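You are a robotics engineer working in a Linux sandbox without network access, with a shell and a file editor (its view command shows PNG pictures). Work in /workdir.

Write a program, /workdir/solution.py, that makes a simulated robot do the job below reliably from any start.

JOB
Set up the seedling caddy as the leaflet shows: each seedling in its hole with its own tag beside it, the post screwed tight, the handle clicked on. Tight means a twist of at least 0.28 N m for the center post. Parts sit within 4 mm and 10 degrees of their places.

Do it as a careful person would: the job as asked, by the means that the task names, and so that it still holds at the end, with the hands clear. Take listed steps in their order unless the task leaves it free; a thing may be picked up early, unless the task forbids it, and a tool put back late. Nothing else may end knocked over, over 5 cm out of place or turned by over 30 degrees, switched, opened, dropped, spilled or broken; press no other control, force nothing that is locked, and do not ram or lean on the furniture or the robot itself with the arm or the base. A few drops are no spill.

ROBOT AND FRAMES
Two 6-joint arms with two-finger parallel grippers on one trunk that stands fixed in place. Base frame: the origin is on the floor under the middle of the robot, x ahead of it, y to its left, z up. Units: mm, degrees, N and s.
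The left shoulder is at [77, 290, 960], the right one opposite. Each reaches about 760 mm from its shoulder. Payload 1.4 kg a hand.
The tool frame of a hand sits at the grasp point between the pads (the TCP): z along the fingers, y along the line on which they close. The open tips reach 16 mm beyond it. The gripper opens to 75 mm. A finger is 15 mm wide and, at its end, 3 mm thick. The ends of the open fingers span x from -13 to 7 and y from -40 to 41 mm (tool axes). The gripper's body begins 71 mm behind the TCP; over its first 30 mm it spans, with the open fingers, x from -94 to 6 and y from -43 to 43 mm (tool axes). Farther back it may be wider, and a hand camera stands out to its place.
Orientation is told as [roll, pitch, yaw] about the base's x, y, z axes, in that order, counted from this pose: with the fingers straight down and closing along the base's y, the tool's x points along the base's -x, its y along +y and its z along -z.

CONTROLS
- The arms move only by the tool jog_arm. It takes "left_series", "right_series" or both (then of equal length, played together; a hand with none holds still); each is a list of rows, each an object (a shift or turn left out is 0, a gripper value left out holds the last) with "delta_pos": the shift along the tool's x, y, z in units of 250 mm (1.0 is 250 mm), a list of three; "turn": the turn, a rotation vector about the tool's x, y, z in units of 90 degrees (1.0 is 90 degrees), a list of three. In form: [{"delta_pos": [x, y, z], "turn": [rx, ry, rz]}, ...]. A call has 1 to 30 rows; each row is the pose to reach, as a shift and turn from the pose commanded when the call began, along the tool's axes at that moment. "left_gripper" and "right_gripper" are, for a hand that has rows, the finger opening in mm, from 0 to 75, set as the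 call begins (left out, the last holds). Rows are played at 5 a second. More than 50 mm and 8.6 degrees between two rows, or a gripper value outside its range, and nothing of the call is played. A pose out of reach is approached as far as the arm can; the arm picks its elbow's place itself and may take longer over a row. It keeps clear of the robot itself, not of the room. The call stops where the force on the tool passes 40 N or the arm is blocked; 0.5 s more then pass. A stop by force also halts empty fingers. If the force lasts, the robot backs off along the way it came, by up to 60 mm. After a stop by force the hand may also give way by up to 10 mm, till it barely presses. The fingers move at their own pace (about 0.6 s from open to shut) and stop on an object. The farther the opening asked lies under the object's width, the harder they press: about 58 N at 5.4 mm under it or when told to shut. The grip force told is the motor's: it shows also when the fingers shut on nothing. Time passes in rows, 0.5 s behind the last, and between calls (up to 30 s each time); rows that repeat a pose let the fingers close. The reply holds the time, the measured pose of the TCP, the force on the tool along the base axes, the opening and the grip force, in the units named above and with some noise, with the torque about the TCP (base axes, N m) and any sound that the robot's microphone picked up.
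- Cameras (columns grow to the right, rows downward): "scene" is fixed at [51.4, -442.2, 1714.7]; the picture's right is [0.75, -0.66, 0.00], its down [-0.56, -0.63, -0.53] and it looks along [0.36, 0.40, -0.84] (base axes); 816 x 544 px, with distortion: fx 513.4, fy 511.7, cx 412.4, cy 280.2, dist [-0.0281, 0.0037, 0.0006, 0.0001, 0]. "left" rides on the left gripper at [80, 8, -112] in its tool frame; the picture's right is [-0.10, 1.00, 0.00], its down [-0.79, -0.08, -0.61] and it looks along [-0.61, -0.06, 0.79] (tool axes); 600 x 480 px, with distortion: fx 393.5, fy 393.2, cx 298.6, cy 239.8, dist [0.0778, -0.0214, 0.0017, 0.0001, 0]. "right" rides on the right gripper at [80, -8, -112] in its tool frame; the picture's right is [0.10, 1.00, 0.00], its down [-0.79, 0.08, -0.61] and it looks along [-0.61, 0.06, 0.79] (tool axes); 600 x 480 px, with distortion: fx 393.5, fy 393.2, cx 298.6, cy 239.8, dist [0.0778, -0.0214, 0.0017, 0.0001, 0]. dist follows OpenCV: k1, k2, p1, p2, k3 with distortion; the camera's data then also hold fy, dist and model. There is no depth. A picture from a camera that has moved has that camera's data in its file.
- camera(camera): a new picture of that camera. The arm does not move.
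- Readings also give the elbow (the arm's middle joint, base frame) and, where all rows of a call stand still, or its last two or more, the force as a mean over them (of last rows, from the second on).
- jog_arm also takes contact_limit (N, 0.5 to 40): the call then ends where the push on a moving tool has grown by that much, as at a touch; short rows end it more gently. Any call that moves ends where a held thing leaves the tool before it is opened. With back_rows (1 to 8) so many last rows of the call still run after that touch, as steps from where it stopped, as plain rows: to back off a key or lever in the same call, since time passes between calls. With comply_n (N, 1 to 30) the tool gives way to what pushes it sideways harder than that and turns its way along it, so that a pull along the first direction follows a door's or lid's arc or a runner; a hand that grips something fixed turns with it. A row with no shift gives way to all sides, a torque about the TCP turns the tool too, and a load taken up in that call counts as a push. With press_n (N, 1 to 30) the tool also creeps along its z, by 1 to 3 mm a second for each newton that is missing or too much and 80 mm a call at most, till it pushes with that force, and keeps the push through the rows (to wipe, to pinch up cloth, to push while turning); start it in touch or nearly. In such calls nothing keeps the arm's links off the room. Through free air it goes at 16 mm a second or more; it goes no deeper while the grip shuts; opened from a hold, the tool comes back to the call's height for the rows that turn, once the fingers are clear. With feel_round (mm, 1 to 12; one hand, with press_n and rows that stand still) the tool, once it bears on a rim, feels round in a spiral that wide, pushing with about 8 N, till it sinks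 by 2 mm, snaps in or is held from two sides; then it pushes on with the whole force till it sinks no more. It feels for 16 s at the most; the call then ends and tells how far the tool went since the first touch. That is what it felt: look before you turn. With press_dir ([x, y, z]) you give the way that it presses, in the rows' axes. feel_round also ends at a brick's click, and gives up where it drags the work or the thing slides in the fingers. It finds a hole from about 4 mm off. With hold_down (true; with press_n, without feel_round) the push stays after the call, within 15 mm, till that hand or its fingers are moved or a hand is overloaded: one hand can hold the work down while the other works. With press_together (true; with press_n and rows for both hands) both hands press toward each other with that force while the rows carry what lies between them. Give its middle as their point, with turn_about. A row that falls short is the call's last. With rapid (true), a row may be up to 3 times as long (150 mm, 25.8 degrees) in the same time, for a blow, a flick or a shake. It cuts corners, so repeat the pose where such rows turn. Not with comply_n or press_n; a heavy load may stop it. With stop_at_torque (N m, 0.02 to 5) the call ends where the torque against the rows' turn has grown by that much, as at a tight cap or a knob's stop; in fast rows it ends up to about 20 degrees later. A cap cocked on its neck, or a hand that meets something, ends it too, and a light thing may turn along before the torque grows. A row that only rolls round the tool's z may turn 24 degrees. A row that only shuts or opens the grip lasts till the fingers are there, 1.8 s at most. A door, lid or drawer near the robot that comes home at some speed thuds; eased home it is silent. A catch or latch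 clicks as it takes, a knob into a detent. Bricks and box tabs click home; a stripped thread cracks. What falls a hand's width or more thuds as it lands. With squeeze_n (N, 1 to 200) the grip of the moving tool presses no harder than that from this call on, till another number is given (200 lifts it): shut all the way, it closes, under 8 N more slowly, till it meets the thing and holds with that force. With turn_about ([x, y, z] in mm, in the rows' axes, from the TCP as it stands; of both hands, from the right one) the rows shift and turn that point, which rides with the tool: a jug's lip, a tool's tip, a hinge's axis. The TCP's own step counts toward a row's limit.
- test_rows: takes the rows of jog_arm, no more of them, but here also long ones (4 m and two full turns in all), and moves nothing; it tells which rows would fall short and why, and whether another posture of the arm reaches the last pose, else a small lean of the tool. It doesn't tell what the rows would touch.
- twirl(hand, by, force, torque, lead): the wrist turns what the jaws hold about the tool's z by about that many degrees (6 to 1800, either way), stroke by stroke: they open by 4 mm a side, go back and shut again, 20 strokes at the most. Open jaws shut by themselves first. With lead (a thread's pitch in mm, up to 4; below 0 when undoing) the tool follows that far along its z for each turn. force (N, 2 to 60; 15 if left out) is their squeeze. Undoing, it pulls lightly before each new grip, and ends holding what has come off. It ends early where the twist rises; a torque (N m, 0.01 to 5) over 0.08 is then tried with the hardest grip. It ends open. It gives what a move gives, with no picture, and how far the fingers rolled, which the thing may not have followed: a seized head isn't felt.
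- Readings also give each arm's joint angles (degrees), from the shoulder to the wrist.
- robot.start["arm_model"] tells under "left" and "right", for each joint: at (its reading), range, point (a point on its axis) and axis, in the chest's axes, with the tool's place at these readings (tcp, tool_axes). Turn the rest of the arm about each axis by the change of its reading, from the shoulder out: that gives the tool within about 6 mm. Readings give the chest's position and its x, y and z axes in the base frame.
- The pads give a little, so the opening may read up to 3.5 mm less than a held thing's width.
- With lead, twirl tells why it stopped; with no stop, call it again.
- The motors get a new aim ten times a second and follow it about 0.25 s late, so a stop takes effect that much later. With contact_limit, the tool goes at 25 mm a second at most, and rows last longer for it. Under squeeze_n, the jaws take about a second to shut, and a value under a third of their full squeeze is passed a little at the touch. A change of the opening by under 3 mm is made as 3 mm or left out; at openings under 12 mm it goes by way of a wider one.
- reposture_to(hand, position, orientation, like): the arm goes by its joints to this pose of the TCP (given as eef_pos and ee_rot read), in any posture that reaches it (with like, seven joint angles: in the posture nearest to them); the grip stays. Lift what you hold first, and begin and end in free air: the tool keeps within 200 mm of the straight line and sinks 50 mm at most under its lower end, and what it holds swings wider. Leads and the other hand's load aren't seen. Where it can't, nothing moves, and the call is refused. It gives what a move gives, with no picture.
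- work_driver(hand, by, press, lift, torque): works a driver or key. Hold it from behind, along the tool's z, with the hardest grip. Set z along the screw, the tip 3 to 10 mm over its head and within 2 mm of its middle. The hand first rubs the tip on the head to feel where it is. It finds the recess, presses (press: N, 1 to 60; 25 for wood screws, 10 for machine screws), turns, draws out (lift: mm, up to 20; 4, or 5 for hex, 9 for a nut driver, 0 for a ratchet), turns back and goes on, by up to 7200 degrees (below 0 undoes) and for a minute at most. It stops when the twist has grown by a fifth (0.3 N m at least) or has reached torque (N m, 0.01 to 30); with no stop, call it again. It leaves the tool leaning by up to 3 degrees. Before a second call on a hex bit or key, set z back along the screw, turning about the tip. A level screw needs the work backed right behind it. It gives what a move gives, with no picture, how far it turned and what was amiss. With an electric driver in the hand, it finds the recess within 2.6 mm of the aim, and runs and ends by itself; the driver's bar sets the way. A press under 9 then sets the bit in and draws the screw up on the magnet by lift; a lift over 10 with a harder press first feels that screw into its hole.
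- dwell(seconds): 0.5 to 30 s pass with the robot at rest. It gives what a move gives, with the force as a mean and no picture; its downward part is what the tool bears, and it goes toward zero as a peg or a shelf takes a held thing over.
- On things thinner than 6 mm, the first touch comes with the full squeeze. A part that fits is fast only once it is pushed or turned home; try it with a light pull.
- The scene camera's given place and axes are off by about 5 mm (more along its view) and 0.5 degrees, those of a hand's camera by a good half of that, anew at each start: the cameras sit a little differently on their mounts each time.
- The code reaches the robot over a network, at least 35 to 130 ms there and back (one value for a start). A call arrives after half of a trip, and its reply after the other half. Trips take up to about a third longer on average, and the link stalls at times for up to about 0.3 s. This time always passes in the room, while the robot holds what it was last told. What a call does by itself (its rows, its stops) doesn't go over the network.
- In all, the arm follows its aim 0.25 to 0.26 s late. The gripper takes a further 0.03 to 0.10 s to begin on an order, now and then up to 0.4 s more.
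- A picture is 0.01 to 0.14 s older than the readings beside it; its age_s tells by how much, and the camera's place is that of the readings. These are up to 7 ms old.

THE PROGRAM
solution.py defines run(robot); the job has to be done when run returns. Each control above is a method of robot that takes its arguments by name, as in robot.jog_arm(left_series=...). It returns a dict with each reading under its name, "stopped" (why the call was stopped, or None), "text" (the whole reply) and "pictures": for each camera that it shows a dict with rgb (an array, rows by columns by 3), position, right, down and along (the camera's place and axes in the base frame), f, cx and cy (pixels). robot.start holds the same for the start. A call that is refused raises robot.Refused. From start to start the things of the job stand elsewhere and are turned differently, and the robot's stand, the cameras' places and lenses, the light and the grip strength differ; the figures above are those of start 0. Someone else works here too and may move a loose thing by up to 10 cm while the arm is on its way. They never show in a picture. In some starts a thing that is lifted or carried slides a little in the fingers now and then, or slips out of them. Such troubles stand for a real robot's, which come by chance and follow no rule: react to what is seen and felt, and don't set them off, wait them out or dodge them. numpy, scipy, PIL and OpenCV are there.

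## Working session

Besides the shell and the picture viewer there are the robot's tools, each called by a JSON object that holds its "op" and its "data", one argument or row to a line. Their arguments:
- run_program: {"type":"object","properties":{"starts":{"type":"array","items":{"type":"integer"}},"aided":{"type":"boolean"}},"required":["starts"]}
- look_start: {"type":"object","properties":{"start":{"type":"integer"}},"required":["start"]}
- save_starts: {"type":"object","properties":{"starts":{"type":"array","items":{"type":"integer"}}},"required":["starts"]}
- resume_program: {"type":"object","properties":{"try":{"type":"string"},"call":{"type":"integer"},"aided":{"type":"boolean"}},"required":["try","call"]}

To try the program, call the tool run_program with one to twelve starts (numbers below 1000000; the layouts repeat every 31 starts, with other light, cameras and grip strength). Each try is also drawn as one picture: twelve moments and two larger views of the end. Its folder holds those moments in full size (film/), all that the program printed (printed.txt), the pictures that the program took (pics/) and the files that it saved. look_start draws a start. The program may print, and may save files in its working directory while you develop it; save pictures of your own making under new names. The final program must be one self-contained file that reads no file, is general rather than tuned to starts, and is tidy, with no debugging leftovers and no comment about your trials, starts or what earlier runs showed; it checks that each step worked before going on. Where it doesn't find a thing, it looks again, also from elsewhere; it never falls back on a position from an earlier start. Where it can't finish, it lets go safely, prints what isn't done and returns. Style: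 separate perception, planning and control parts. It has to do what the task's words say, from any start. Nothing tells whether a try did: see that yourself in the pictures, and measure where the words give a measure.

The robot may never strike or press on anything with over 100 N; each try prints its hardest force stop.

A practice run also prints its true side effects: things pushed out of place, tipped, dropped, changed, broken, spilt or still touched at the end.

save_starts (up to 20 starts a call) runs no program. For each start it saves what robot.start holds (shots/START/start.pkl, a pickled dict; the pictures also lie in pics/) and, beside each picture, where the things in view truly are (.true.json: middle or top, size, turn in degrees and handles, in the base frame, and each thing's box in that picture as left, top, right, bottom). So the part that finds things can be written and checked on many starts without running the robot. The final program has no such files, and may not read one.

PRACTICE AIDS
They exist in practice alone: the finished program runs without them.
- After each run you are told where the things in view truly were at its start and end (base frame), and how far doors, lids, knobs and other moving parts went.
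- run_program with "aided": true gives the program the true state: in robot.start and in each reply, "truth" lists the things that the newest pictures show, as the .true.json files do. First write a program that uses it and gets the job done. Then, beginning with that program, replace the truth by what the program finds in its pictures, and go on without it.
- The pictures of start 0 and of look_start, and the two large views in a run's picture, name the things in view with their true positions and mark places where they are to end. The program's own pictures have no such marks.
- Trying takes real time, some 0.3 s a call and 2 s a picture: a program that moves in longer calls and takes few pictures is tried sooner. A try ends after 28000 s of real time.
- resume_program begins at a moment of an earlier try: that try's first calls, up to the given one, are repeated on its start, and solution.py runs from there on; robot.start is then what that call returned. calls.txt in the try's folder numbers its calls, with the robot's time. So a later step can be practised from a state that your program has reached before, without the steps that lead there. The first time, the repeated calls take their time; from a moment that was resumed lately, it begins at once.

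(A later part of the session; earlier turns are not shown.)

```bash
cd /workdir/dev/src; cat 10_basics* 20_shapes*
```

```text
"""Sets up the seedling caddy: plate, seedlings, tags, center post, carry handle.

The file has five parts: the shapes of the things, the arms' kinematics, perception, planning and
control. The job at the end puts them together. Units are mm, degrees, N and s; poses are 4 x 4 matrices.
"""
import collections
import functools
import itertools
from dataclasses import dataclass, field

import cv2
import numpy as np
from scipy.spatial import ConvexHull
from scipy.spatial.transform import Rotation

X, Y, Z = np.eye(3)


def rot(axis, degrees):
    """Rotation matrix about a unit axis; an array of angles gives a stack of matrices."""
    return turn(np.multiply.outer(degrees, axis))


def turn(vector):
    """Rotation matrix (or stack) for a rotation vector in degrees."""
    vector = np.asarray(vector, float)
    flat = Rotation.from_rotvec(vector.reshape(-1, 3), degrees=True).as_matrix()
    return flat.reshape(vector.shape[:-1] + (3, 3))


def turn_of(matrix):
    """Rotation vector in degrees of a rotation matrix or pose."""
    flat = Rotation.from_matrix(matrix[..., :3, :3].reshape(-1, 3, 3)).as_rotvec(degrees=True)
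    return flat.reshape(matrix.shape[:-2] + (3,))


def pose(place=(0, 0, 0), axes=np.eye(3)):
    place, axes = np.asarray(place, float), np.asarray(axes, float)
    out = np.zeros(np.broadcast_shapes(place.shape[:-1], axes.shape[:-2]) + (4, 4))
    out[..., :3, :3], out[..., :3, 3], out[..., 3, 3] = axes, place, 1
    return out


def inverse(frame):
    back = np.swapaxes(frame[..., :3, :3], -1, -2)
    return pose(-(back @ frame[..., :3, 3:])[..., 0], back)


def carry(frame, points):
    """Points (n x 3, or one) given in a frame, told in the frame's parent."""
    points = np.asarray(points, float)
    if points.ndim == 1:
        return frame[..., :3, :3] @ points + frame[..., :3, 3]
    return points @ np.swapaxes(frame[..., :3, :3], -1, -2) + frame[..., None, :3, 3]


def shifted(frame, shift):
    return pose(shift) @ frame


def nudged(frame, change):
    """The frame shifted by change[:3] and turned about its own origin by change[3:], in parent axes."""
    change = np.asarray(change, float)
    return pose(frame[..., :3, 3] + change[..., :3], turn(change[..., 3:]) @ frame[..., :3, :3])


def change_between(start, end):
    """The inverse of nudged."""
    turned = end[..., :3, :3] @ np.swapaxes(start[..., :3, :3], -1, -2)
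    return np.concatenate([end[..., :3, 3] - start[..., :3, 3], turn_of(turned)], -1)


def length(vectors):
    return np.linalg.norm(vectors, axis=-1)


def unit(vectors):
    return vectors / np.maximum(length(vectors), 1e-12)[..., None]


def angle_between(first, second):
    return np.degrees(np.arccos(np.clip(np.sum(unit(first) * unit(second), -1), -1, 1)))


def heading(vector):
    return np.degrees(np.arctan2(vector[..., 1], vector[..., 0]))


def wrapped(degrees, period=360):
    return (degrees + period / 2) % period - period / 2


def spread_of(shift, angle):
    """Covariance of a pose change from deviations in mm and degrees, one or three of each."""
    return np.diag(np.concatenate([np.broadcast_to(shift, 3), np.broadcast_to(angle, 3)]) ** 2.0)


class Trouble(Exception):
    """A step could not be done."""


# ---------------------------------------------------------------------------------------------------
# Shapes: the things, the bench and the hand, each as convex solids in a frame of its own
# ---------------------------------------------------------------------------------------------------

BOARD_TOP, TABLE_TOP = 750.0, 740.0
TRAY_FLOOR, PLATE_SEAT, STUD_TIP = 4.0, 30.0, 59.5
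HUB_TOP, SOCKET_TOP, HOLDER_TOP, HANDLE_TOP = 18.0, 12.0, 18.0, 37.0
POST_GRIP, POST_SHOULDER, POST_TOP = 82.0, 94.0, 106.0
FINGERTIP = 15.0
KINDS = ("mustard", "collard", "kohlrabi")
# The leaflet's view from above: each hole's place on the plate and its seedling, far row first.
LEAFLET = {(43, 80): "mustard", (43, 0): "collard", (43, -80): "kohlrabi",
           (-43, 80): "collard", (-43, 0): "kohlrabi", (-43, -80): "mustard"}
SOCKETS = {(85 * np.sign(x), y): kind for (x, y), kind in LEAFLET.items()}
TAG_HOLDERS = [(x, y) for x in (-155, -105) for y in (-190, -275, -360)]
FINGERS_DOWN = np.diag([-1.0, 1.0, -1.0])
ASKEW = spread_of((8, 8, 4), 10)


def ring(radius, height, count=32):
    angles = (np.arange(count) + 0.5) * 2 * np.pi / count
    return np.column_stack([radius * np.cos(angles), radius * np.sin(angles), np.full(count, height)])


def lathe(*profile, count=32):
    return np.vstack([ring(radius, height, count) for radius, height in profile])


def rounded(half_x, half_y, radius, height):
    """The corners of a rectangle with rounded corners, anticlockwise."""
    angles = np.radians(np.add.outer([0, 90, 180, 270], np.linspace(0, 90, 6)).ravel())
    centres = np.repeat([[1, 1], [-1, 1], [-1, -1], [1, -1]], 6, 0) * [half_x - radius, half_y - radius]
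    return np.column_stack([centres + radius * np.column_stack([np.cos(angles), np.sin(angles)]),
                            np.full(24, height)])


def box(*spans):
    return np.array(list(itertools.product(*spans)), float)


class Solid:
    """A convex piece. With a colour, its outline is looked for in pictures; a soft one is a mere envelope."""

    def __init__(self, corners, colour=None, soft=False):
        self.corners, self.colour, self.soft = corners, colour, soft
        self.hull = ConvexHull(corners)
        self.planes = np.unique(self.hull.equations.round(4), axis=0)
        self.centre = (corners.min(0) + corners.max(0)) / 2
        self.radius = length(corners - self.centre).max()

    def surface(self, spacing):
        """Evenly strewn points of the surface, each followed by its normal."""
        triangles = self.corners[self.hull.simplices]
        areas = length(np.cross(triangles[:, 1] - triangles[:, 0], triangles[:, 2] - triangles[:, 0])) / 2
        count = max(8, int(areas.sum() / spacing ** 2))
        chosen = np.searchsorted(np.cumsum(areas), (np.arange(count) + 0.5) * areas.sum() / count)
        shares = np.random.default_rng(0).dirichlet(np.ones(3), count)
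        return np.hstack([np.einsum("nk,nkd->nd", shares, triangles[chosen]), self.hull.equations[chosen, :3]])

    def skin(self, spacing):
        """Points on the edges and faces, for clearance tests."""
        ends = self.corners[self.hull.simplices[:, [[0, 1], [1, 2], [2, 0]]]].reshape(-1, 2, 3)
        lines = [np.linspace(a, b, int(length(b - a) / spacing) + 2) for a, b in ends]
        points = np.vstack([self.corners, *lines, self.surface(spacing)[:, :3]])
        first = np.unique(np.floor(points / spacing), axis=0, return_index=True)[1]
        return points[np.sort(first)]


def crease(loop, spacing, hole=False, facing=0, at=(0, 0)):
    """Samples on the edge of a level face: point, way out of the face, and when they count.

    With facing 1 they count only where the way out leads toward the camera, with -1 only elsewhere.
    """
    steps = np.roll(loop, -1, 0) - loop
    marks = np.concatenate([[0], np.cumsum(length(steps))])
    along = np.arange(spacing / 2, marks[-1], spacing)
    index = np.searchsorted(marks, along) - 1
    points = loop[index] + unit(steps[index]) * (along - marks[index])[:, None] + (*at, 0)
    return np.column_stack([points, np.cross(unit(steps[index]), -Z if hole else Z), np.full(len(points), facing)])


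@dataclass
class Patch:
    """Points with normals at which a colour should show (sign 1) or should not (sign -1)."""
    colour: str
    spots: np.ndarray
    weight: float = 1.0
    sign: int = 1
    rimmed: bool = False


def level(points):
    return np.hstack([points, np.tile(Z, (len(points), 1))])


def painted(solids, spacing):
    return Patch(solids[0].colour, np.vstack([solid.surface(spacing) for solid in solids]), rimmed=True)


@dataclass
class Rest:
    """A way to lie on a level support, how the thing looks then, a point by which a search begins, and the leeway."""
    tilt: float
    patches: list
    key: tuple
    key_colour: str
    spread: np.ndarray
    steady: bool = True


def hand_axes(azimuth, tilt, roll=0.0):
    """Fingers down, then leaned so that they point toward the azimuth with the camera low."""
    return rot(Z, azimuth) @ rot(Y, -np.asarray(tilt, float)) @ rot(X, roll) @ FINGERS_DOWN


def grips(axes, centre, depth):
    """Tool poses whose fingertips reach so far past a point between the pads."""
    return pose(centre - axes[..., 2] * (FINGERTIP - depth), axes).reshape(-1, 4, 4)


def grid(*ranges):
    return [values.ravel() for values in np.meshgrid(*ranges, indexing="ij")]


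@dataclass(eq=False)
class Shape:
    name: str
    solids: list
    rests: list = field(default_factory=list)
    creases: dict = field(default_factory=dict)
    period: float = 180.0
    grasps: np.ndarray = None
    width: float = 0.0
    gap: float = 8.0
    squeeze: float = 200.0
    give: float = 0.0
    leeway: float = 1.2
    pecks_per_look: int = 3
    thin: bool = False
    kind_colours: tuple = ()
    kind_spots: np.ndarray = None

    def __post_init__(self):
        self.corners = np.vstack([solid.corners for solid in self.solids if not solid.soft])
        self.centre = (self.corners.min(0) + self.corners.max(0)) / 2
        self.radius = length(self.corners - self.centre).max()

    @property
    def opening(self):
        return self.width + 2 * self.gap

    def skin(self):
        return np.vstack([solid.skin(min(12.0, self.radius / 7)) for solid in self.solids])

    def resting(self, tilt, yaws):
        """Poses on the plane z = 0 with the middle over the origin."""
        axes = rot(Z, yaws) @ rot(Y, -tilt)
        lowest = (self.corners @ rot(Y, -tilt)[2]).min()
        return pose(-(axes @ self.centre) * (1, 1, 0) - lowest * Z, axes)


def tray_shape():
    """Origin: on the board, under the stud."""
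    pan = Solid(np.vstack([rounded(97, 121, 12, 0), rounded(97.6, 121.5, 12, 25.1)]))
    stud = Solid(lathe((3.8, 25.4), (3.8, STUD_TIP - 1), (3.2, STUD_TIP), count=16), "steel")
    patches = [Patch("green", level(crease(rounded(83, 107, 12, 20), 25)[:, :3])),
               Patch("green", level(crease(rounded(116, 140, 12, 20), 25)[:, :3]), sign=-1)]
    rest = Rest(0, patches, (0, 0, 20), "green", spread_of((40, 40, 0.3), (0.05, 0.05, 8)))
    creases = {"green": crease(rounded(97.85, 121.75, 12, 25.1), 4, facing=-1),
               "rim": crease(rounded(97.4, 121.3, 12, 25.1), 4, facing=1)}
    return Shape("tray", [pan, stud], [rest], creases)


def plate_shape():
    """Origin: the middle of the top face."""
    outline = rounded(98, 122, 12.3, 0)
    solids = [Solid(np.vstack([outline, outline - 4 * Z])), Solid(lathe((12.1, 0), (12.1, HUB_TOP), count=16)),
              Solid(box((-93, 93), (-117, 117), (-11, -4)), soft=True)]
    solids += [Solid(box((-4.6, 4.6), (-9.2, 9.2), (0, SOCKET_TOP)) + (*at, 0)) for at in SOCKETS]
    creases = [crease(outline, 5), crease(ring(12.1, HUB_TOP), 3, facing=1)]
    creases += [crease(ring(22.55, 0, 64), 4, hole=True, at=at) for at in LEAFLET]
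    creases += [crease(rounded(2.05, 6.55, 0.1, SOCKET_TOP), 2.5, hole=True, at=at) for at in SOCKETS]
    around = np.vstack([ring(31, 0, 10) + (*at, 0) for at in LEAFLET])
    within = np.vstack([ring(15, -2, 7) + (*at, 0) for at in LEAFLET])
    patches = [Patch("pale", level(around)), Patch("pale", level(within), sign=-1),
               Patch("pale", level(crease(rounded(91, 115, 12, 0), 35)[:, :3]), 0.4),
               Patch("pale", level(crease(rounded(106, 130, 12, -4), 35)[:, :3]), 0.4, sign=-1)]
    azimuths, tilts = grid(np.arange(0, 360, 10), np.arange(-10, 46, 5))
    heights = 4 + 7 * np.abs(np.sin(np.radians(tilts))) + 7 * np.cos(np.radians(tilts))
    grasps = grips(hand_axes(azimuths, tilts), np.outer(heights, Z), 7)
    plate = Shape("plate", solids, [Rest(0, patches, (0, 0, 0), "any", spread_of((20, 20, 3), (3, 3, 8)))], {"pale": np.vstack(creases)}, 180, grasps, 24.2)
    plate.corners = np.vstack([plate.corners, solids[2].corners])
    return plate


def cup_shape():
    """Origin: the middle of the bottom."""
    body, lip = Solid(lathe((16.9, 0), (23.9, 44)), "pale"), Solid(lathe((25.5, 44), (25.5, 47)), "pale")
    plant = Solid(lathe((4, 47), (22, 72), (18, 88), count=10), soft=True)
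    creases = [crease(ring(22.9, 47, 64), 2.5, hole=True), crease(ring(25.75, 47, 64), 4, facing=1)]
    leaves = np.vstack([ring(1, 56, 2), ring(4, 66, 4), ring(10, 74, 6), ring(12, 81, 6)])
    foliage = Patch("leaf", np.hstack([leaves, 0 * leaves]), 0.5)
    soil = Patch("soil", level(np.vstack([ring(18, 45, 12), ring(10, 45, 6)])))
    standing = [soil, foliage, Patch("soil", level(np.vstack([ring(25, 47, 14), ring(29, 44, 14)])), sign=-1),
                Patch("pale", level(ring(24, 47, 16)), 0.5)]
    lying = [painted([body], 8), foliage, Patch("leaf", body.surface(14), 0.3, sign=-1)]
    rests = [Rest(0, standing, (0, 0, 45), "soil", spread_of((8, 8, 0.5), 0.7)), Rest(80, lying, (0, 0, 74), "leaf", ASKEW)]
    grasps = grips(hand_axes(*grid(np.arange(0, 360, 15), np.arange(-10, 121, 5))), 44 * Z, 9)
    return Shape("seedling", [body, lip, plant], rests, {"pale": np.vstack(creases)}, 0, grasps, width=50.4, gap=6.0,
                 squeeze=5.0, give=0.07, leeway=3.0, pecks_per_look=1, kind_colours=("lime", "sage", "purple"), kind_spots=leaves)


def tag_shape():
    """Origin: the end of the stem; the face looks along x."""
    outline = rounded(19, 11, 4, 0)[:, [2, 0, 1]] + 45 * Z
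    head = Solid(np.vstack([outline - 1.5 * X, outline + 1.5 * X]), "tag")
    stem = Solid(np.vstack([box((-1.5, 1.5), (-3, 3), (0,)), box((-1.5, 1.5), (-6, 6), (7, 35))]), "tag")
    rests = [Rest(tilt, [painted([head, stem], 3.5)], (0, 0, 45), "tag", spread_of((8, 8, 1), (2.5, 2.5, 8)), False) for tilt in (0, 90)]
    grasps = grips(hand_axes(*grid([0, 180], np.arange(-30, 126, 5))), 47 * Z, 9)
    return Shape("tag", [head, stem], rests, grasps=grasps, width=38.0, gap=6.0, squeeze=25.0, thin=True,
                 kind_colours=("yellow", "blue", "purple"), kind_spots=box((0,), (-15, -8, 0, 8, 15), (37, 53)))


def post_shape():
    """Origin: the mouth of the threaded bore."""
    shaft = Solid(lathe((9, 0), (9, 72)), "green")
    head = Solid(lathe((9, 70), (13.2, 74), (13.2, POST_SHOULDER)), "green")
    spigot = Solid(lathe((6, POST_SHOULDER), (6, POST_TOP - 1.2), (4.8, POST_TOP)), "green")
    solids = [shaft, head, spigot]
    rests = [Rest(tilt, [painted(solids, 6)], (0, 0, 50), "green", ASKEW, tilt > 0) for tilt in (87, 0)]
    grasps = grips(hand_axes(*grid(np.arange(0, 360, 15), np.arange(-115, 116, 5))), POST_GRIP * Z, 6)
    return Shape("post", solids, rests, period=0, grasps=grasps, width=25.5)


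def handle_shape():
    """Origin: the mouth of the socket; the bar runs along y."""
    bar = Solid(lathe((6.5, -40), (9, -37), (9, 37), (6.5, 40))[:, [0, 2, 1]] + 28 * Z, "red")
    socket = Solid(lathe((12, 0), (12, 16), (9, 26)), "red")
    rests = [Rest(tilt, [painted([bar, socket], 5)], (0, 0, 28), "red", ASKEW, tilt > 0) for tilt in (104, 0)]
    ends, rounds, leans = grid([90, -90], np.arange(-130, 131, 5), [-20, -10, 0, 10, 20, 30])
    axes = rot(Y, rounds) @ hand_axes(ends, leans)
    grasps = grips(axes, np.outer(24 * np.sign(ends), Y) + 28 * Z, 3)
    return Shape("handle", [bar, socket], rests, grasps=grasps, width=18.0, gap=6.0)


def bench_shape():
    """The board with its tag holders and peg, the table, and room for what else stands there. Origin: the tray's."""
    board = box((-195, 155), (-430, 430), (TABLE_TOP - BOARD_TOP, 0))
    table = box((-400, 600), (-1200, 900), (-200, TABLE_TOP - BOARD_TOP))
    peg = lathe((4, 0), (4, 13), count=8) + (-145, 210, 0)
    holders = [box((-5, 5), (-9.5, 9.5), (0, HOLDER_TOP)) + (*at, 0) for at in TAG_HOLDERS]
    leaflet = np.vstack([box((180, 500), (-350, 185), (-10,)), box((285, 500), (-350, 185), (265,))])
    neighbours = box((20, 600), (-1200, -660), (-10, 220))
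    return Shape("bench", [Solid(corners) for corners in (board, table, peg, *holders, leaflet, neighbours)])


TRAY, PLATE, CUP, TAG, POST, HANDLE = (tray_shape(), plate_shape(), cup_shape(), tag_shape(), post_shape(),
                                       handle_shape())
BENCH = bench_shape()
LEAFLET_FACE = np.array([(x, y, z) for x, z in ((190, -10), (295, 260)) for y in (-345, 180)], float)
TRUNK = Shape("trunk", [Solid(box((-200, 170), (-440, 440), (745, 860))),
                        *(Solid(lathe((70, 845), (70, 1000), count=12) + (60, y, 0)) for y in (-300, 300))])

# One finger in the tool's frame, with y counted from its pad.
FINGER_EDGE = np.array([(6.7, 24.8, -55.2), (6.4, 7.3, -12.7), (6.3, 2.65, 13.9), (6.3, 0, 14.9), (-7, 0, 14.6),
                        (-35.8, 0, -25.1)])
FINGER = [Solid(np.vstack([box((-7, 6.4), (0, 2.7), (FINGERTIP,)), box((-27, 6.4), (0, 7.3), (-12.7,))])),
          Solid(np.vstack([box((-27, 6.4), (0, 7.3), (-12.7,)), box((-60, 6.7), (0, 24.8), (-55.2, -71))]))]
PALM = [Solid(box((-94, 6), (-43, 43), (-101, -71))), Solid(lathe((40, -200), (40, -101), count=12) - 44 * X),
        Solid(box((0, 70), (-10, 10), (-135, -108)))]
CAMERA_SKIN = np.vstack([ring(21 * np.cos(rise), 21 * np.sin(rise), 9) for rise in np.radians([-70, -35, 0, 35, 70])])
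FINGER_SKIN = np.vstack([FINGER[0].corners, FINGER[0].skin(5), FINGER[1].skin(9)])
PALM_SKIN = np.vstack([np.vstack([solid.corners, solid.skin(16)]) for solid in PALM])


def on_both_fingers(points, opening):
    outer = points + opening / 2 * Y
    return np.stack([outer, outer * (1, -1, 1)])


def hand_skin(side, opening):
    return np.vstack([*on_both_fingers(FINGER_SKIN, opening), PALM_SKIN, CAMERA_SKIN + (80, 8 * side, -112)])
```

```bash
cd /workdir/dev/src; cat 30_kin* 40_perc*
```

```text
# ---------------------------------------------------------------------------------------------------
# Kinematics: six joints an arm; side is 1 for the left arm and -1 for the right
# ---------------------------------------------------------------------------------------------------

SIDES = {"left": 1, "right": -1}
LOWEST = np.array([-148, -88, 26, -88, 2, -118.0])
HIGHEST = np.array([173, 118, 175, 88, 178, 118.0])
UPPER_ARM, FOREARM, WRIST_DROP = 264.0, np.array([245.0, 0, 60.0]), 74.0
WRIST_TO_TOOL = np.array([-44, 0, -166.3])


def shoulder(side):
    return np.array([60.0, 300.0 * side, 960.0])


def links(side, joints):
    """The frames of the six links and of the tool."""
    q = np.moveaxis(np.asarray(joints, float), -1, 0)
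    steps = [pose(shoulder(side), rot(Z, -side * q[0])), pose(20 * X, rot(Y, q[1])),
             pose(UPPER_ARM * Z, rot(Y, q[2] - 90)), pose(FOREARM, rot(Y, q[3] - 90)),
             pose(-WRIST_DROP * Z, rot(X, side * (q[4] - 90))), pose(axes=rot(Z, side * q[5])),
             pose(WRIST_TO_TOOL, FINGERS_DOWN)]
    return list(itertools.accumulate(steps, np.matmul))


def tool_at(side, joints):
    return links(side, joints)[-1]


def joints_for(side, frames):
    """Joint angles for tool poses. A pose out of reach gives a straight elbow, which is out of range."""
    wrist = carry(frames, WRIST_TO_TOOL) - shoulder(side)
    swing = heading(wrist)
    local = rot(Z, -swing) @ frames[..., :3, :3] @ FINGERS_DOWN
    pitch = np.arctan2(local[..., 0, 2], local[..., 2, 2])
    sway = np.degrees(np.arcsin(np.clip(-local[..., 1, 2], -1, 1)))
    roll = np.degrees(np.arctan2(local[..., 1, 0], local[..., 1, 1]))
    out = length(wrist[..., :2]) - 20 + WRIST_DROP * np.sin(pitch)
    up = wrist[..., 2] + WRIST_DROP * np.cos(pitch)
    span, fore = np.maximum(np.hypot(out, up), 1), length(FOREARM)
    bend = np.arccos(np.clip((span ** 2 - UPPER_ARM ** 2 - fore ** 2) / (2 * UPPER_ARM * fore), -1, 1))
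    lift = np.degrees(np.arctan2(out, up) - np.arctan2(fore * np.sin(bend), UPPER_ARM + fore * np.cos(bend)))
    elbow = np.degrees(bend + np.arctan2(FOREARM[2], FOREARM[0]))
    return np.stack([-side * swing, lift, elbow, np.degrees(pitch) + 180 - lift - elbow, 90 + side * sway,
                     side * roll], -1)


def span_of(elbow):
    """The distance from the shoulder to the forearm's end."""
    return length(UPPER_ARM * Z + rot(Y, elbow - 90) @ FOREARM)


def room_left(joints):
    """Degrees to the nearest end of a joint's range, or mm to the stretched arm if that is less."""
    in_range = np.minimum(joints - LOWEST, HIGHEST - joints).min(-1)
    return np.minimum(in_range, span_of(LOWEST[2]) - span_of(joints[..., 2]))


def joint_axes(side, joints):
    """Each joint's axis and a point on it."""
    frames = np.stack(links(side, joints)[:6], -3)
    local = np.array([-side * Z, Y, Y, Y, side * X, side * Z])
    return np.einsum("...jab,jb->...ja", frames[..., :3, :3], local), frames[..., :3, 3]


def joint_torques(side, joints, point, force, torque=np.zeros(3)):
    """The joint torques (N m) that amount to a force at a point and a torque."""
    axes, pivots = joint_axes(side, joints)
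    return np.sum(axes * (np.cross(np.asarray(point)[..., None, :] - pivots, force) / 1000 + torque), -1)


# ---------------------------------------------------------------------------------------------------
# Perception: colours give a thing's rough pose, its edges the exact one
# ---------------------------------------------------------------------------------------------------

RAIL_ROW = 368
EDGE_NOISE = 0.9
EDGE_ON = 0.25  # a thin thing that shows less of its face cannot be measured
THINNING = 0.5  # pixels by which blur eats into a dark, vivid thing


def step_up(values, edge, width=0.08):
    return np.clip(0.5 + (values - edge) / (2 * width), 0, 1)


def colour_share(colour, rgb):
    """How much (0 to 1) pixels look like a colour, whatever the light."""
    if colour == "tag":
        return np.maximum.reduce([colour_share(name, rgb) for name in TAG.kind_colours])
    if colour == "leaf":
        return np.maximum.reduce([colour_share(name, rgb) for name in CUP.kind_colours])
    if colour == "vivid":
        return np.maximum.reduce([colour_share(name, rgb) for name in ("tag", "leaf", "red")])
    red, green, blue = np.moveaxis(np.log(np.maximum(rgb, 0) + 6), -1, 0)
    over_red, over_green = green - red, blue - green
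    if colour == "green":
        return step_up(over_red, 0.11, 0.06) * step_up(-over_green, 0.05)
    if colour == "sage":
        return step_up(over_red, 0.11, 0.06) * step_up(-over_green, 0.05) * step_up(over_green, -0.72)
    if colour == "lime":
        return step_up(over_red, -0.02, 0.04) * step_up(-over_green, 0.72)
    if colour == "yellow":
        return step_up(over_red, -0.55) * step_up(-over_red, 0.02, 0.04) * step_up(-over_green, 0.95, 0.15)
    if colour == "blue":
        return step_up(over_red + over_green, -0.05, 0.3) * step_up(over_green, -0.25) * step_up(-red, -5.1) * step_up(over_red, -0.15)
    if colour == "purple":
        return step_up(-over_red, 0.27) * step_up(over_green, -0.08)
    return step_up(-over_red, 0.72) * step_up(-over_green, -0.1)


def is_edge_of(colour, inner, outer):
    """Whether the colours just inside and just outside suit an edge of a face of this colour."""
    if colour == "pale":
        return (inner[..., 2] > 1.07 * outer[..., 2] + 2) & (colour_share("vivid", inner) < 0.5)
    if colour == "shaded":
        return length(inner - outer) > 0.08 * length(inner) + 3
    if colour == "finger":
        return (outer.sum(-1) > 1.3 * inner.sum(-1)) & (inner.max(-1) < 125)
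    if colour == "rim":
        return (inner[..., 1] > 1.07 * outer[..., 1]) & (colour_share("green", inner) > 0.5)
    if colour == "steel":
        return is_edge_of("green", outer, inner)
    if colour == "green":
        inside, outside = ((side[..., 1] + 6) / (np.maximum(side[..., 0], 0) + 6) for side in (inner, outer))
        return (inside > 1.02) & (inside > 1.12 * outside) & (outside < 1.15)
    inside = colour_share(colour, inner)
    return (inside > 0.45) & (colour_share(colour, outer) < inside - 0.4)


class View:
    """A hand camera's picture without its distortion, and the pose from which it was taken."""

    def __init__(self, picture):
        self.lens = np.array([[picture["f"], 0, picture["cx"]], [0, picture["fy"], picture["cy"]], [0, 0, 1]])
        self.size = np.array(picture["rgb"].shape[1::-1])
        columns, rows = cv2.initUndistortRectifyMap(self.lens, np.array(picture["dist"], float), None, self.lens,
                                                    tuple(self.size), cv2.CV_32FC1)
        flat = cv2.remap(picture["rgb"].astype(np.float32), columns, rows, cv2.INTER_LANCZOS4,
                         borderMode=cv2.BORDER_REPLICATE)
        self.rgb = cv2.GaussianBlur(flat, (0, 0), 0.7)
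        self.free = (columns > 2) & (columns < self.size[0] - 3) & (rows > 2) & (rows < RAIL_ROW)
        self.free[[0, 1, -1]] = self.free[:, [0, 1, -2, -1]] = False
        self.frame = np.eye(4)
        self.shares = {}

    @property
    def eye(self):
        return self.frame[:3, 3]

    def rays(self, points):
        return (points - self.eye) @ (self.frame[:3, :3] @ self.lens.T)

    def pixels(self, points):
        rays = self.rays(points)
        return np.where(rays[..., 2:] > 10, rays[..., :2] / np.maximum(rays[..., 2:], 10), -1e4)

    def pick(self, image, pixels):
        cells = np.clip(pixels + 0.5, 0, self.size - 1).astype(np.int32)
        return image[cells[..., 1], cells[..., 0]]

    def shows(self, points):
        return self.pick(self.free, self.pixels(points))

    def covered(self, point_sets, margin=0):
        """The pixels within the outlines of convex sets of points."""
        mask = np.zeros(self.free.shape, np.uint8)
        for points in point_sets:
            pixels = self.pixels(points[self.rays(points)[:, 2] > 10])
            if len(pixels) > 2:
                cv2.fillConvexPoly(mask, cv2.convexHull(np.round(pixels * 8).astype(np.int32)), 1, shift=3)
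        return cv2.dilate(mask, np.ones((2 * margin + 1,) * 2)) > 0

    def hide_fingers(self, tool, opening):
        self.free &= ~self.covered([carry(tool, corners) for solid in FINGER
                                    for corners in on_both_fingers(solid.corners, opening)], 3)

    def contrast(self):
        """The log of each pixel's blue against that of its surroundings."""
        blue, free = np.log(np.maximum(self.rgb[..., 2], 0) + 10), self.free.astype(np.float32)
        around = cv2.blur(cv2.blur(blue * free, (51, 51)), (51, 51))
        return blue - around / np.maximum(cv2.blur(cv2.blur(free, (51, 51)), (51, 51)), 1e-3)

    def share(self, colour):
        if colour not in self.shares:
            if colour == "any":
                share = np.ones(self.free.shape)
            elif colour == "pale":
                share = step_up(self.contrast(), 0.02, 0.12) * (1 - self.share("vivid"))
            elif colour == "soil":
                share = step_up(-cv2.medianBlur(self.contrast(), 5), 0.2, 0.12)
                share = np.where(self.share("vivid") > 0.5, 0.4, share)
            else:
                share = colour_share(colour, self.rgb)
            self.shares[colour] = share.astype(np.float32)
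        return self.shares[colour]


def blocked(eye, points, placed, beyond=False):
    """Which points lie behind one of the placed solids; with beyond, also those in front of one."""
    hit = np.zeros(len(points), bool)
    ways, distances = unit(points - eye), length(points - eye)
    for solid, frame in placed:
        near = np.flatnonzero(~hit & (length(np.cross(ways, carry(frame, solid.centre) - eye)) < solid.radius))
        if not near.size:
            continue
        heights = solid.planes[:, :3] @ carry(inverse(frame), eye) + solid.planes[:, 3] + (-0.6 if beyond else 0.3)
        rates = ways[near] @ frame[:3, :3] @ solid.planes[:, :3].T
        crossings = -heights / np.where(np.abs(rates) < 1e-9, 1e-9, rates)
        enters = np.where(rates < 0, crossings, 0).max(1)
        leaves = np.where(rates >= 0, crossings, np.inf).min(1)
        hit[near] = (enters < leaves) & (beyond | (enters < distances[near] - 1))
    return hit


def perpendicular(vectors):
    return unit(np.stack([vectors[..., 1], -vectors[..., 0]], -1))


def outline_of(view, corners, spacing=4.0):
    """Points on the outline of a convex solid, and the outline's normals in the picture."""
    pixels = view.pixels(corners)
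    if pixels.min() < -3000:
        return np.zeros((0, 3)), np.zeros((0, 2))
    order = cv2.convexHull(pixels.astype(np.float32), returnPoints=False)[:, 0]
    following = np.roll(order, -1)
    steps = pixels[following] - pixels[order]
    marks = np.concatenate([[0], np.cumsum(length(steps))])
    along = np.arange(spacing / 2, marks[-1], spacing)
    index = np.searchsorted(marks, along) - 1
    shares = ((along - marks[index]) / length(steps[index]))[:, None]
    return corners[order[index]] * (1 - shares) + corners[following[index]] * shares, perpendicular(steps[index])


def creases_of(view, creases, frame, own):
    """Points on the edges of a thing's level faces that it does not hide itself, and their normals."""
    points, ways, up = carry(frame, creases[:, :3]), creases[:, 3:6] @ frame[:3, :3].T, frame[:3, 2]
    toward, pixels = unit(view.eye - points), view.pixels(points)
    normals = perpendicular(view.pixels(points + 0.1 * np.cross(up, ways)) - pixels)
    normals *= np.sign(np.sum(normals * (view.pixels(points + 0.1 * ways) - pixels), 1))[:, None]
    counts = (toward @ up > 0.2) & ((creases[:, 6] == 0) | (np.sum(toward * ways, 1) * creases[:, 6] > 0.03) & (up[2] > 0.6))
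    counts &= ~blocked(view.eye, points + 0.3 * up, own)
    return points[counts], normals[counts]


def edges_of(view, shape, frame, placed):
    """The edges of a thing that should be in sight: points, their normals in the picture, and their colours."""
    own = [(solid, frame) for solid in shape.solids if not solid.soft]
    parts = [(*creases_of(view, creases, frame, own), colour) for colour, creases in shape.creases.items()]
    from_above = angle_between(view.eye - carry(frame, shape.centre), Z) < 60
    for solid in shape.solids:
        shaded = solid.colour == "pale" and frame[2, 2] > 0.6
        if solid.colour and not (shaded and from_above):
            points, normals = outline_of(view, carry(frame, solid.corners))
            free = ~blocked(view.eye, points, [pair for pair in own if pair[0] is not solid and pair[0].colour], True)
            parts.append((points[free], normals[free], "shaded" if shaded else solid.colour))
    points, normals = (np.vstack([part[column] for part in parts]) for column in (0, 1))
    colours = np.repeat([part[2] for part in parts], [len(part[0]) for part in parts])
    pixels = view.pixels(points)
    seen = view.pick(view.free, pixels + normals) & view.pick(view.free, pixels - 2 * normals)
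    seen &= (colours != "pale") | (view.pick(view.share("vivid"), pixels - 2 * normals) < 0.5)
    if shape.thin:
        seen &= abs(frame[:3, 0] @ unit(view.eye - carry(frame, shape.centre))) > EDGE_ON
    seen[seen] = ~blocked(view.eye, points[seen], placed)
    return points[seen], normals[seen], colours[seen]


def finger_edges(view, tool, opening):
    counts = (14, 10, 1, 4, 16)
    runs = [np.linspace(start, end, count + 2)[1:-1] for start, end, count in zip(FINGER_EDGE, FINGER_EDGE[1:], counts)]
    ahead = np.vstack(runs) + 0.01 * np.repeat(np.diff(FINGER_EDGE, axis=0), counts, 0)
    points, ahead = (carry(tool, on_both_fingers(row, opening).reshape(-1, 3)) for row in (np.vstack(runs), ahead))
    normals = perpendicular(view.pixels(ahead) - view.pixels(points)) * np.repeat([-1, 1], sum(counts))[:, None]
    seen = view.shows(points)
    return points[seen], normals[seen], np.full(seen.sum(), "finger")


def nearest_edges(view, pixels, normals, reach, colours):
    """How far along each normal a suitable edge lies, and whether there is one."""
    offsets = np.arange(-np.ceil(reach.max()) - 2.5, np.ceil(reach.max()) + 2.6, 0.5)
    lines = pixels[:, None] + offsets[:, None] * normals[:, None]
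    profiles = sum(cv2.remap(view.rgb, (lines + aside * perpendicular(normals)[:, None]).astype(np.float32), None,
                             cv2.INTER_LINEAR, borderMode=cv2.BORDER_REPLICATE) for aside in (-1.2, 0, 1.2)) / 3
    inner, outer, offsets = profiles[:, 3:-5], profiles[:, 5:-3], offsets[5:-5]
    # The cross product of two colours is blind to shadows.
    by_brightness = np.isin(colours, ("pale", "shaded", "rim", "finger"))[:, None]
    slopes = np.where(by_brightness, length(inner - outer), length(np.cross(inner, outer)) / 25)
    before, here, after = slopes[:, :-2], slopes[:, 1:-1], slopes[:, 2:]
    suitable = (here >= before) & (here > after) & (here > 2.5) & (np.abs(offsets) <= reach[:, None])
    suitable &= view.pick(view.free, lines[:, 5:-5])
    for colour in set(colours):
        peaks = suitable & (colours == colour)[:, None]
        suitable[peaks] = is_edge_of(colour, profiles[:, 1:-9][peaks], profiles[:, 9:-1][peaks])
    merits = suitable * np.sqrt(here) * np.exp(-0.5 * (offsets / (0.8 * reach[:, None] + 0.01)) ** 2)
    best = (np.arange(len(pixels)), merits.argmax(1))
    between = 0.25 * (before - after)[best] / np.minimum((before - 2 * here + after)[best], -1e-6)
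    return offsets[best[1]] + np.clip(between, -0.25, 0.25), suitable[best]


@dataclass
class Fit:
    """A pose from edges, what the picture alone tells of it, and how many edge points were in sight and agreed."""
    frame: np.ndarray
    spread: np.ndarray
    information: np.ndarray
    pull: np.ndarray
    seen: int
    agreed: int

    @property
    def quality(self):
        return self.agreed / max(self.seen, 1)

    @property
    def holds(self):
        return self.agreed >= 16 and self.quality > 0.6


def fit_edges(view, edges, expected, spread, start, widest):
    """Moves a pose, within its expected spread, till the edges that `edges` gives for it meet those of the picture."""
    frame, stiffness = expected if start is None else start, np.linalg.inv(spread)
    fit = Fit(expected, spread, np.zeros((6, 6)), np.zeros(6), 0, 0)
    for limit in [*np.geomspace(widest, 2, int(2.5 * np.log(widest))), 2]:
        points, normals, colours = edges(frame)
        if len(points) < 8:
            break
        pixels, arms = view.pixels(points), points - frame[:3, 3]
        slopes = np.column_stack([np.sum((view.pixels(points + 0.1 * way) - pixels) * normals, 1) * 10
                                  for way in (X, Y, Z)])
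        slopes = np.hstack([slopes, np.radians(np.cross(arms, slopes))])
        reach = np.clip(3 * np.sqrt(np.einsum("ni,ij,nj->n", slopes, spread, slopes)), 2, limit)
        reach[colours == "rim"] *= limit < 7
        offsets, found = nearest_edges(view, pixels, normals, reach, colours)
        offsets += THINNING * np.isin(colours, ("tag", "red"))
        drift, move = change_between(expected, frame), np.zeros(6)
        for scale in (limit / 2, limit / 3, max(limit / 5, 0.6)):
            weights = found / (1 + ((offsets - slopes @ move) / scale) ** 2) / max(EDGE_NOISE, scale / 2) ** 2
            information = slopes.T @ (slopes * weights[:, None])
            pull = slopes.T @ (weights * offsets)
            move = np.linalg.solve(information + stiffness, pull - stiffness @ drift)
        frame = nudged(frame, move)
        agreed = int(np.sum(found & (np.abs(offsets - slopes @ move) < 1.2)))
        fit = Fit(frame, np.linalg.inv(information + stiffness), information, pull - information @ move, len(points),
                  agreed)
    return fit


def fit_shape(view, shape, placed, expected, spread, start=None, squash=np.eye(4)):
    return fit_edges(view, lambda frame: edges_of(view, shape, frame @ squash, placed), expected, spread, start,
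                     {TRAY: 50, PLATE: 24}.get(shape, 12))


class Matcher:
    """Scores many poses of a shape by the colours at the places where its patches would show."""

    def __init__(self, view, explained=()):
        self.view, self.maps = view, {}
        self.open = view.free & ~view.covered(explained, 2)

    def votes(self, colour, points):
        if colour not in self.maps:
            self.maps[colour] = cv2.blur((2 * self.view.share(colour) - 1) * self.open, (3, 3))
        return self.view.pick(self.maps[colour], self.view.pixels(points))

    def score(self, patches, frames):
        """From -1 to 1; what is out of sight counts nothing."""
        total, weight = 0.0, 0.0
        for patch in patches:
            points = carry(frames, patch.spots[:, :3])
            normals = patch.spots[:, 3:] @ np.swapaxes(frames[:, :3, :3], 1, 2)
            facing = np.sum(normals * unit(self.view.eye - frames[:, None, :3, 3]), -1)
            areas = np.maximum(facing, 0) + ~patch.spots[:, 3:].any(1)
            parts = [(patch.sign, points, areas)]
            if patch.rimmed:
                margin = 0.018 * length(self.view.eye - frames[:, None, :3, 3])[..., None]
                parts.append((-1, points + margin * normals, np.maximum(0.35 - np.abs(facing), 0)))
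            for sign, places, shares in parts:
                mean = np.sum(self.votes(patch.colour, places) * shares, 1) / np.maximum(shares.sum(1), 0.5)
                total, weight = total + sign * patch.weight * mean, weight + patch.weight
        return total / weight

    def climb(self, patches, frame, spread, rounds=6):
        """The best pose near a first guess, and its score."""
        random, root = np.random.default_rng(1), np.linalg.cholesky(spread)
        for scale in np.geomspace(1, 0.15, rounds):
            changes = np.vstack([np.zeros(6), scale * random.normal(size=(90, 6)) @ root.T])
            scores = self.score(patches, nudged(frame, changes))
            frame = nudged(frame, changes[np.argsort(-scores)[:5]].mean(0))
        return frame, self.score(patches, frame[None])[0]

    def search(self, shape, rest, places, count):
        """The best poses of a shape that rests on one of the places, well apart from each other."""
        round_from_above = rest.tilt == 0 and shape.period == 0
        yaws = np.zeros(1) if round_from_above else np.arange(0, 360 if rest.tilt else shape.period, 12.0)
        poses = shape.resting(rest.tilt, yaws)
        keys = carry(poses, np.array(rest.key, float))
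        places = places[self.votes(rest.key_colour, places + keys[0, 2] * Z) > 0.2]
        if not len(places):
            return []
        poses[:, :2, 3] -= keys[:, :2]
        frames = (pose(places)[:, None] @ poses).reshape(-1, 4, 4)
        sparse = [Patch(p.colour, p.spots[::max(1, len(p.spots) // 60)], p.weight, p.sign, p.rimmed) for p in rest.patches]
        scores = np.concatenate([self.score(sparse, frames[i:i + 2000]) for i in range(0, len(frames), 2000)])
        found, middles = [], carry(frames, shape.centre)
        while len(found) < count and scores.max() > 0.12:
            best = scores.argmax()
            found.append(self.climb(rest.patches, frames[best], spread_of((4, 4, 2), (2, 2, 7))))
            scores[(length(middles - middles[best]) < 0.7 * shape.radius) & (frames[:, :3, 2] @ frames[best, :3, 2] > 0)] = -1
        return found


def kind_votes(view, shape, frame, placed):
    """How much of each kind's colour shows on a tag or a plant."""
    points = carry(frame, shape.kind_spots)
    points = points[view.shows(points) & ~blocked(view.eye, points, placed)]
    votes = np.array([view.pick(view.share(colour), view.pixels(points)).sum() for colour in shape.kind_colours])
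    return votes / len(shape.kind_spots)
```

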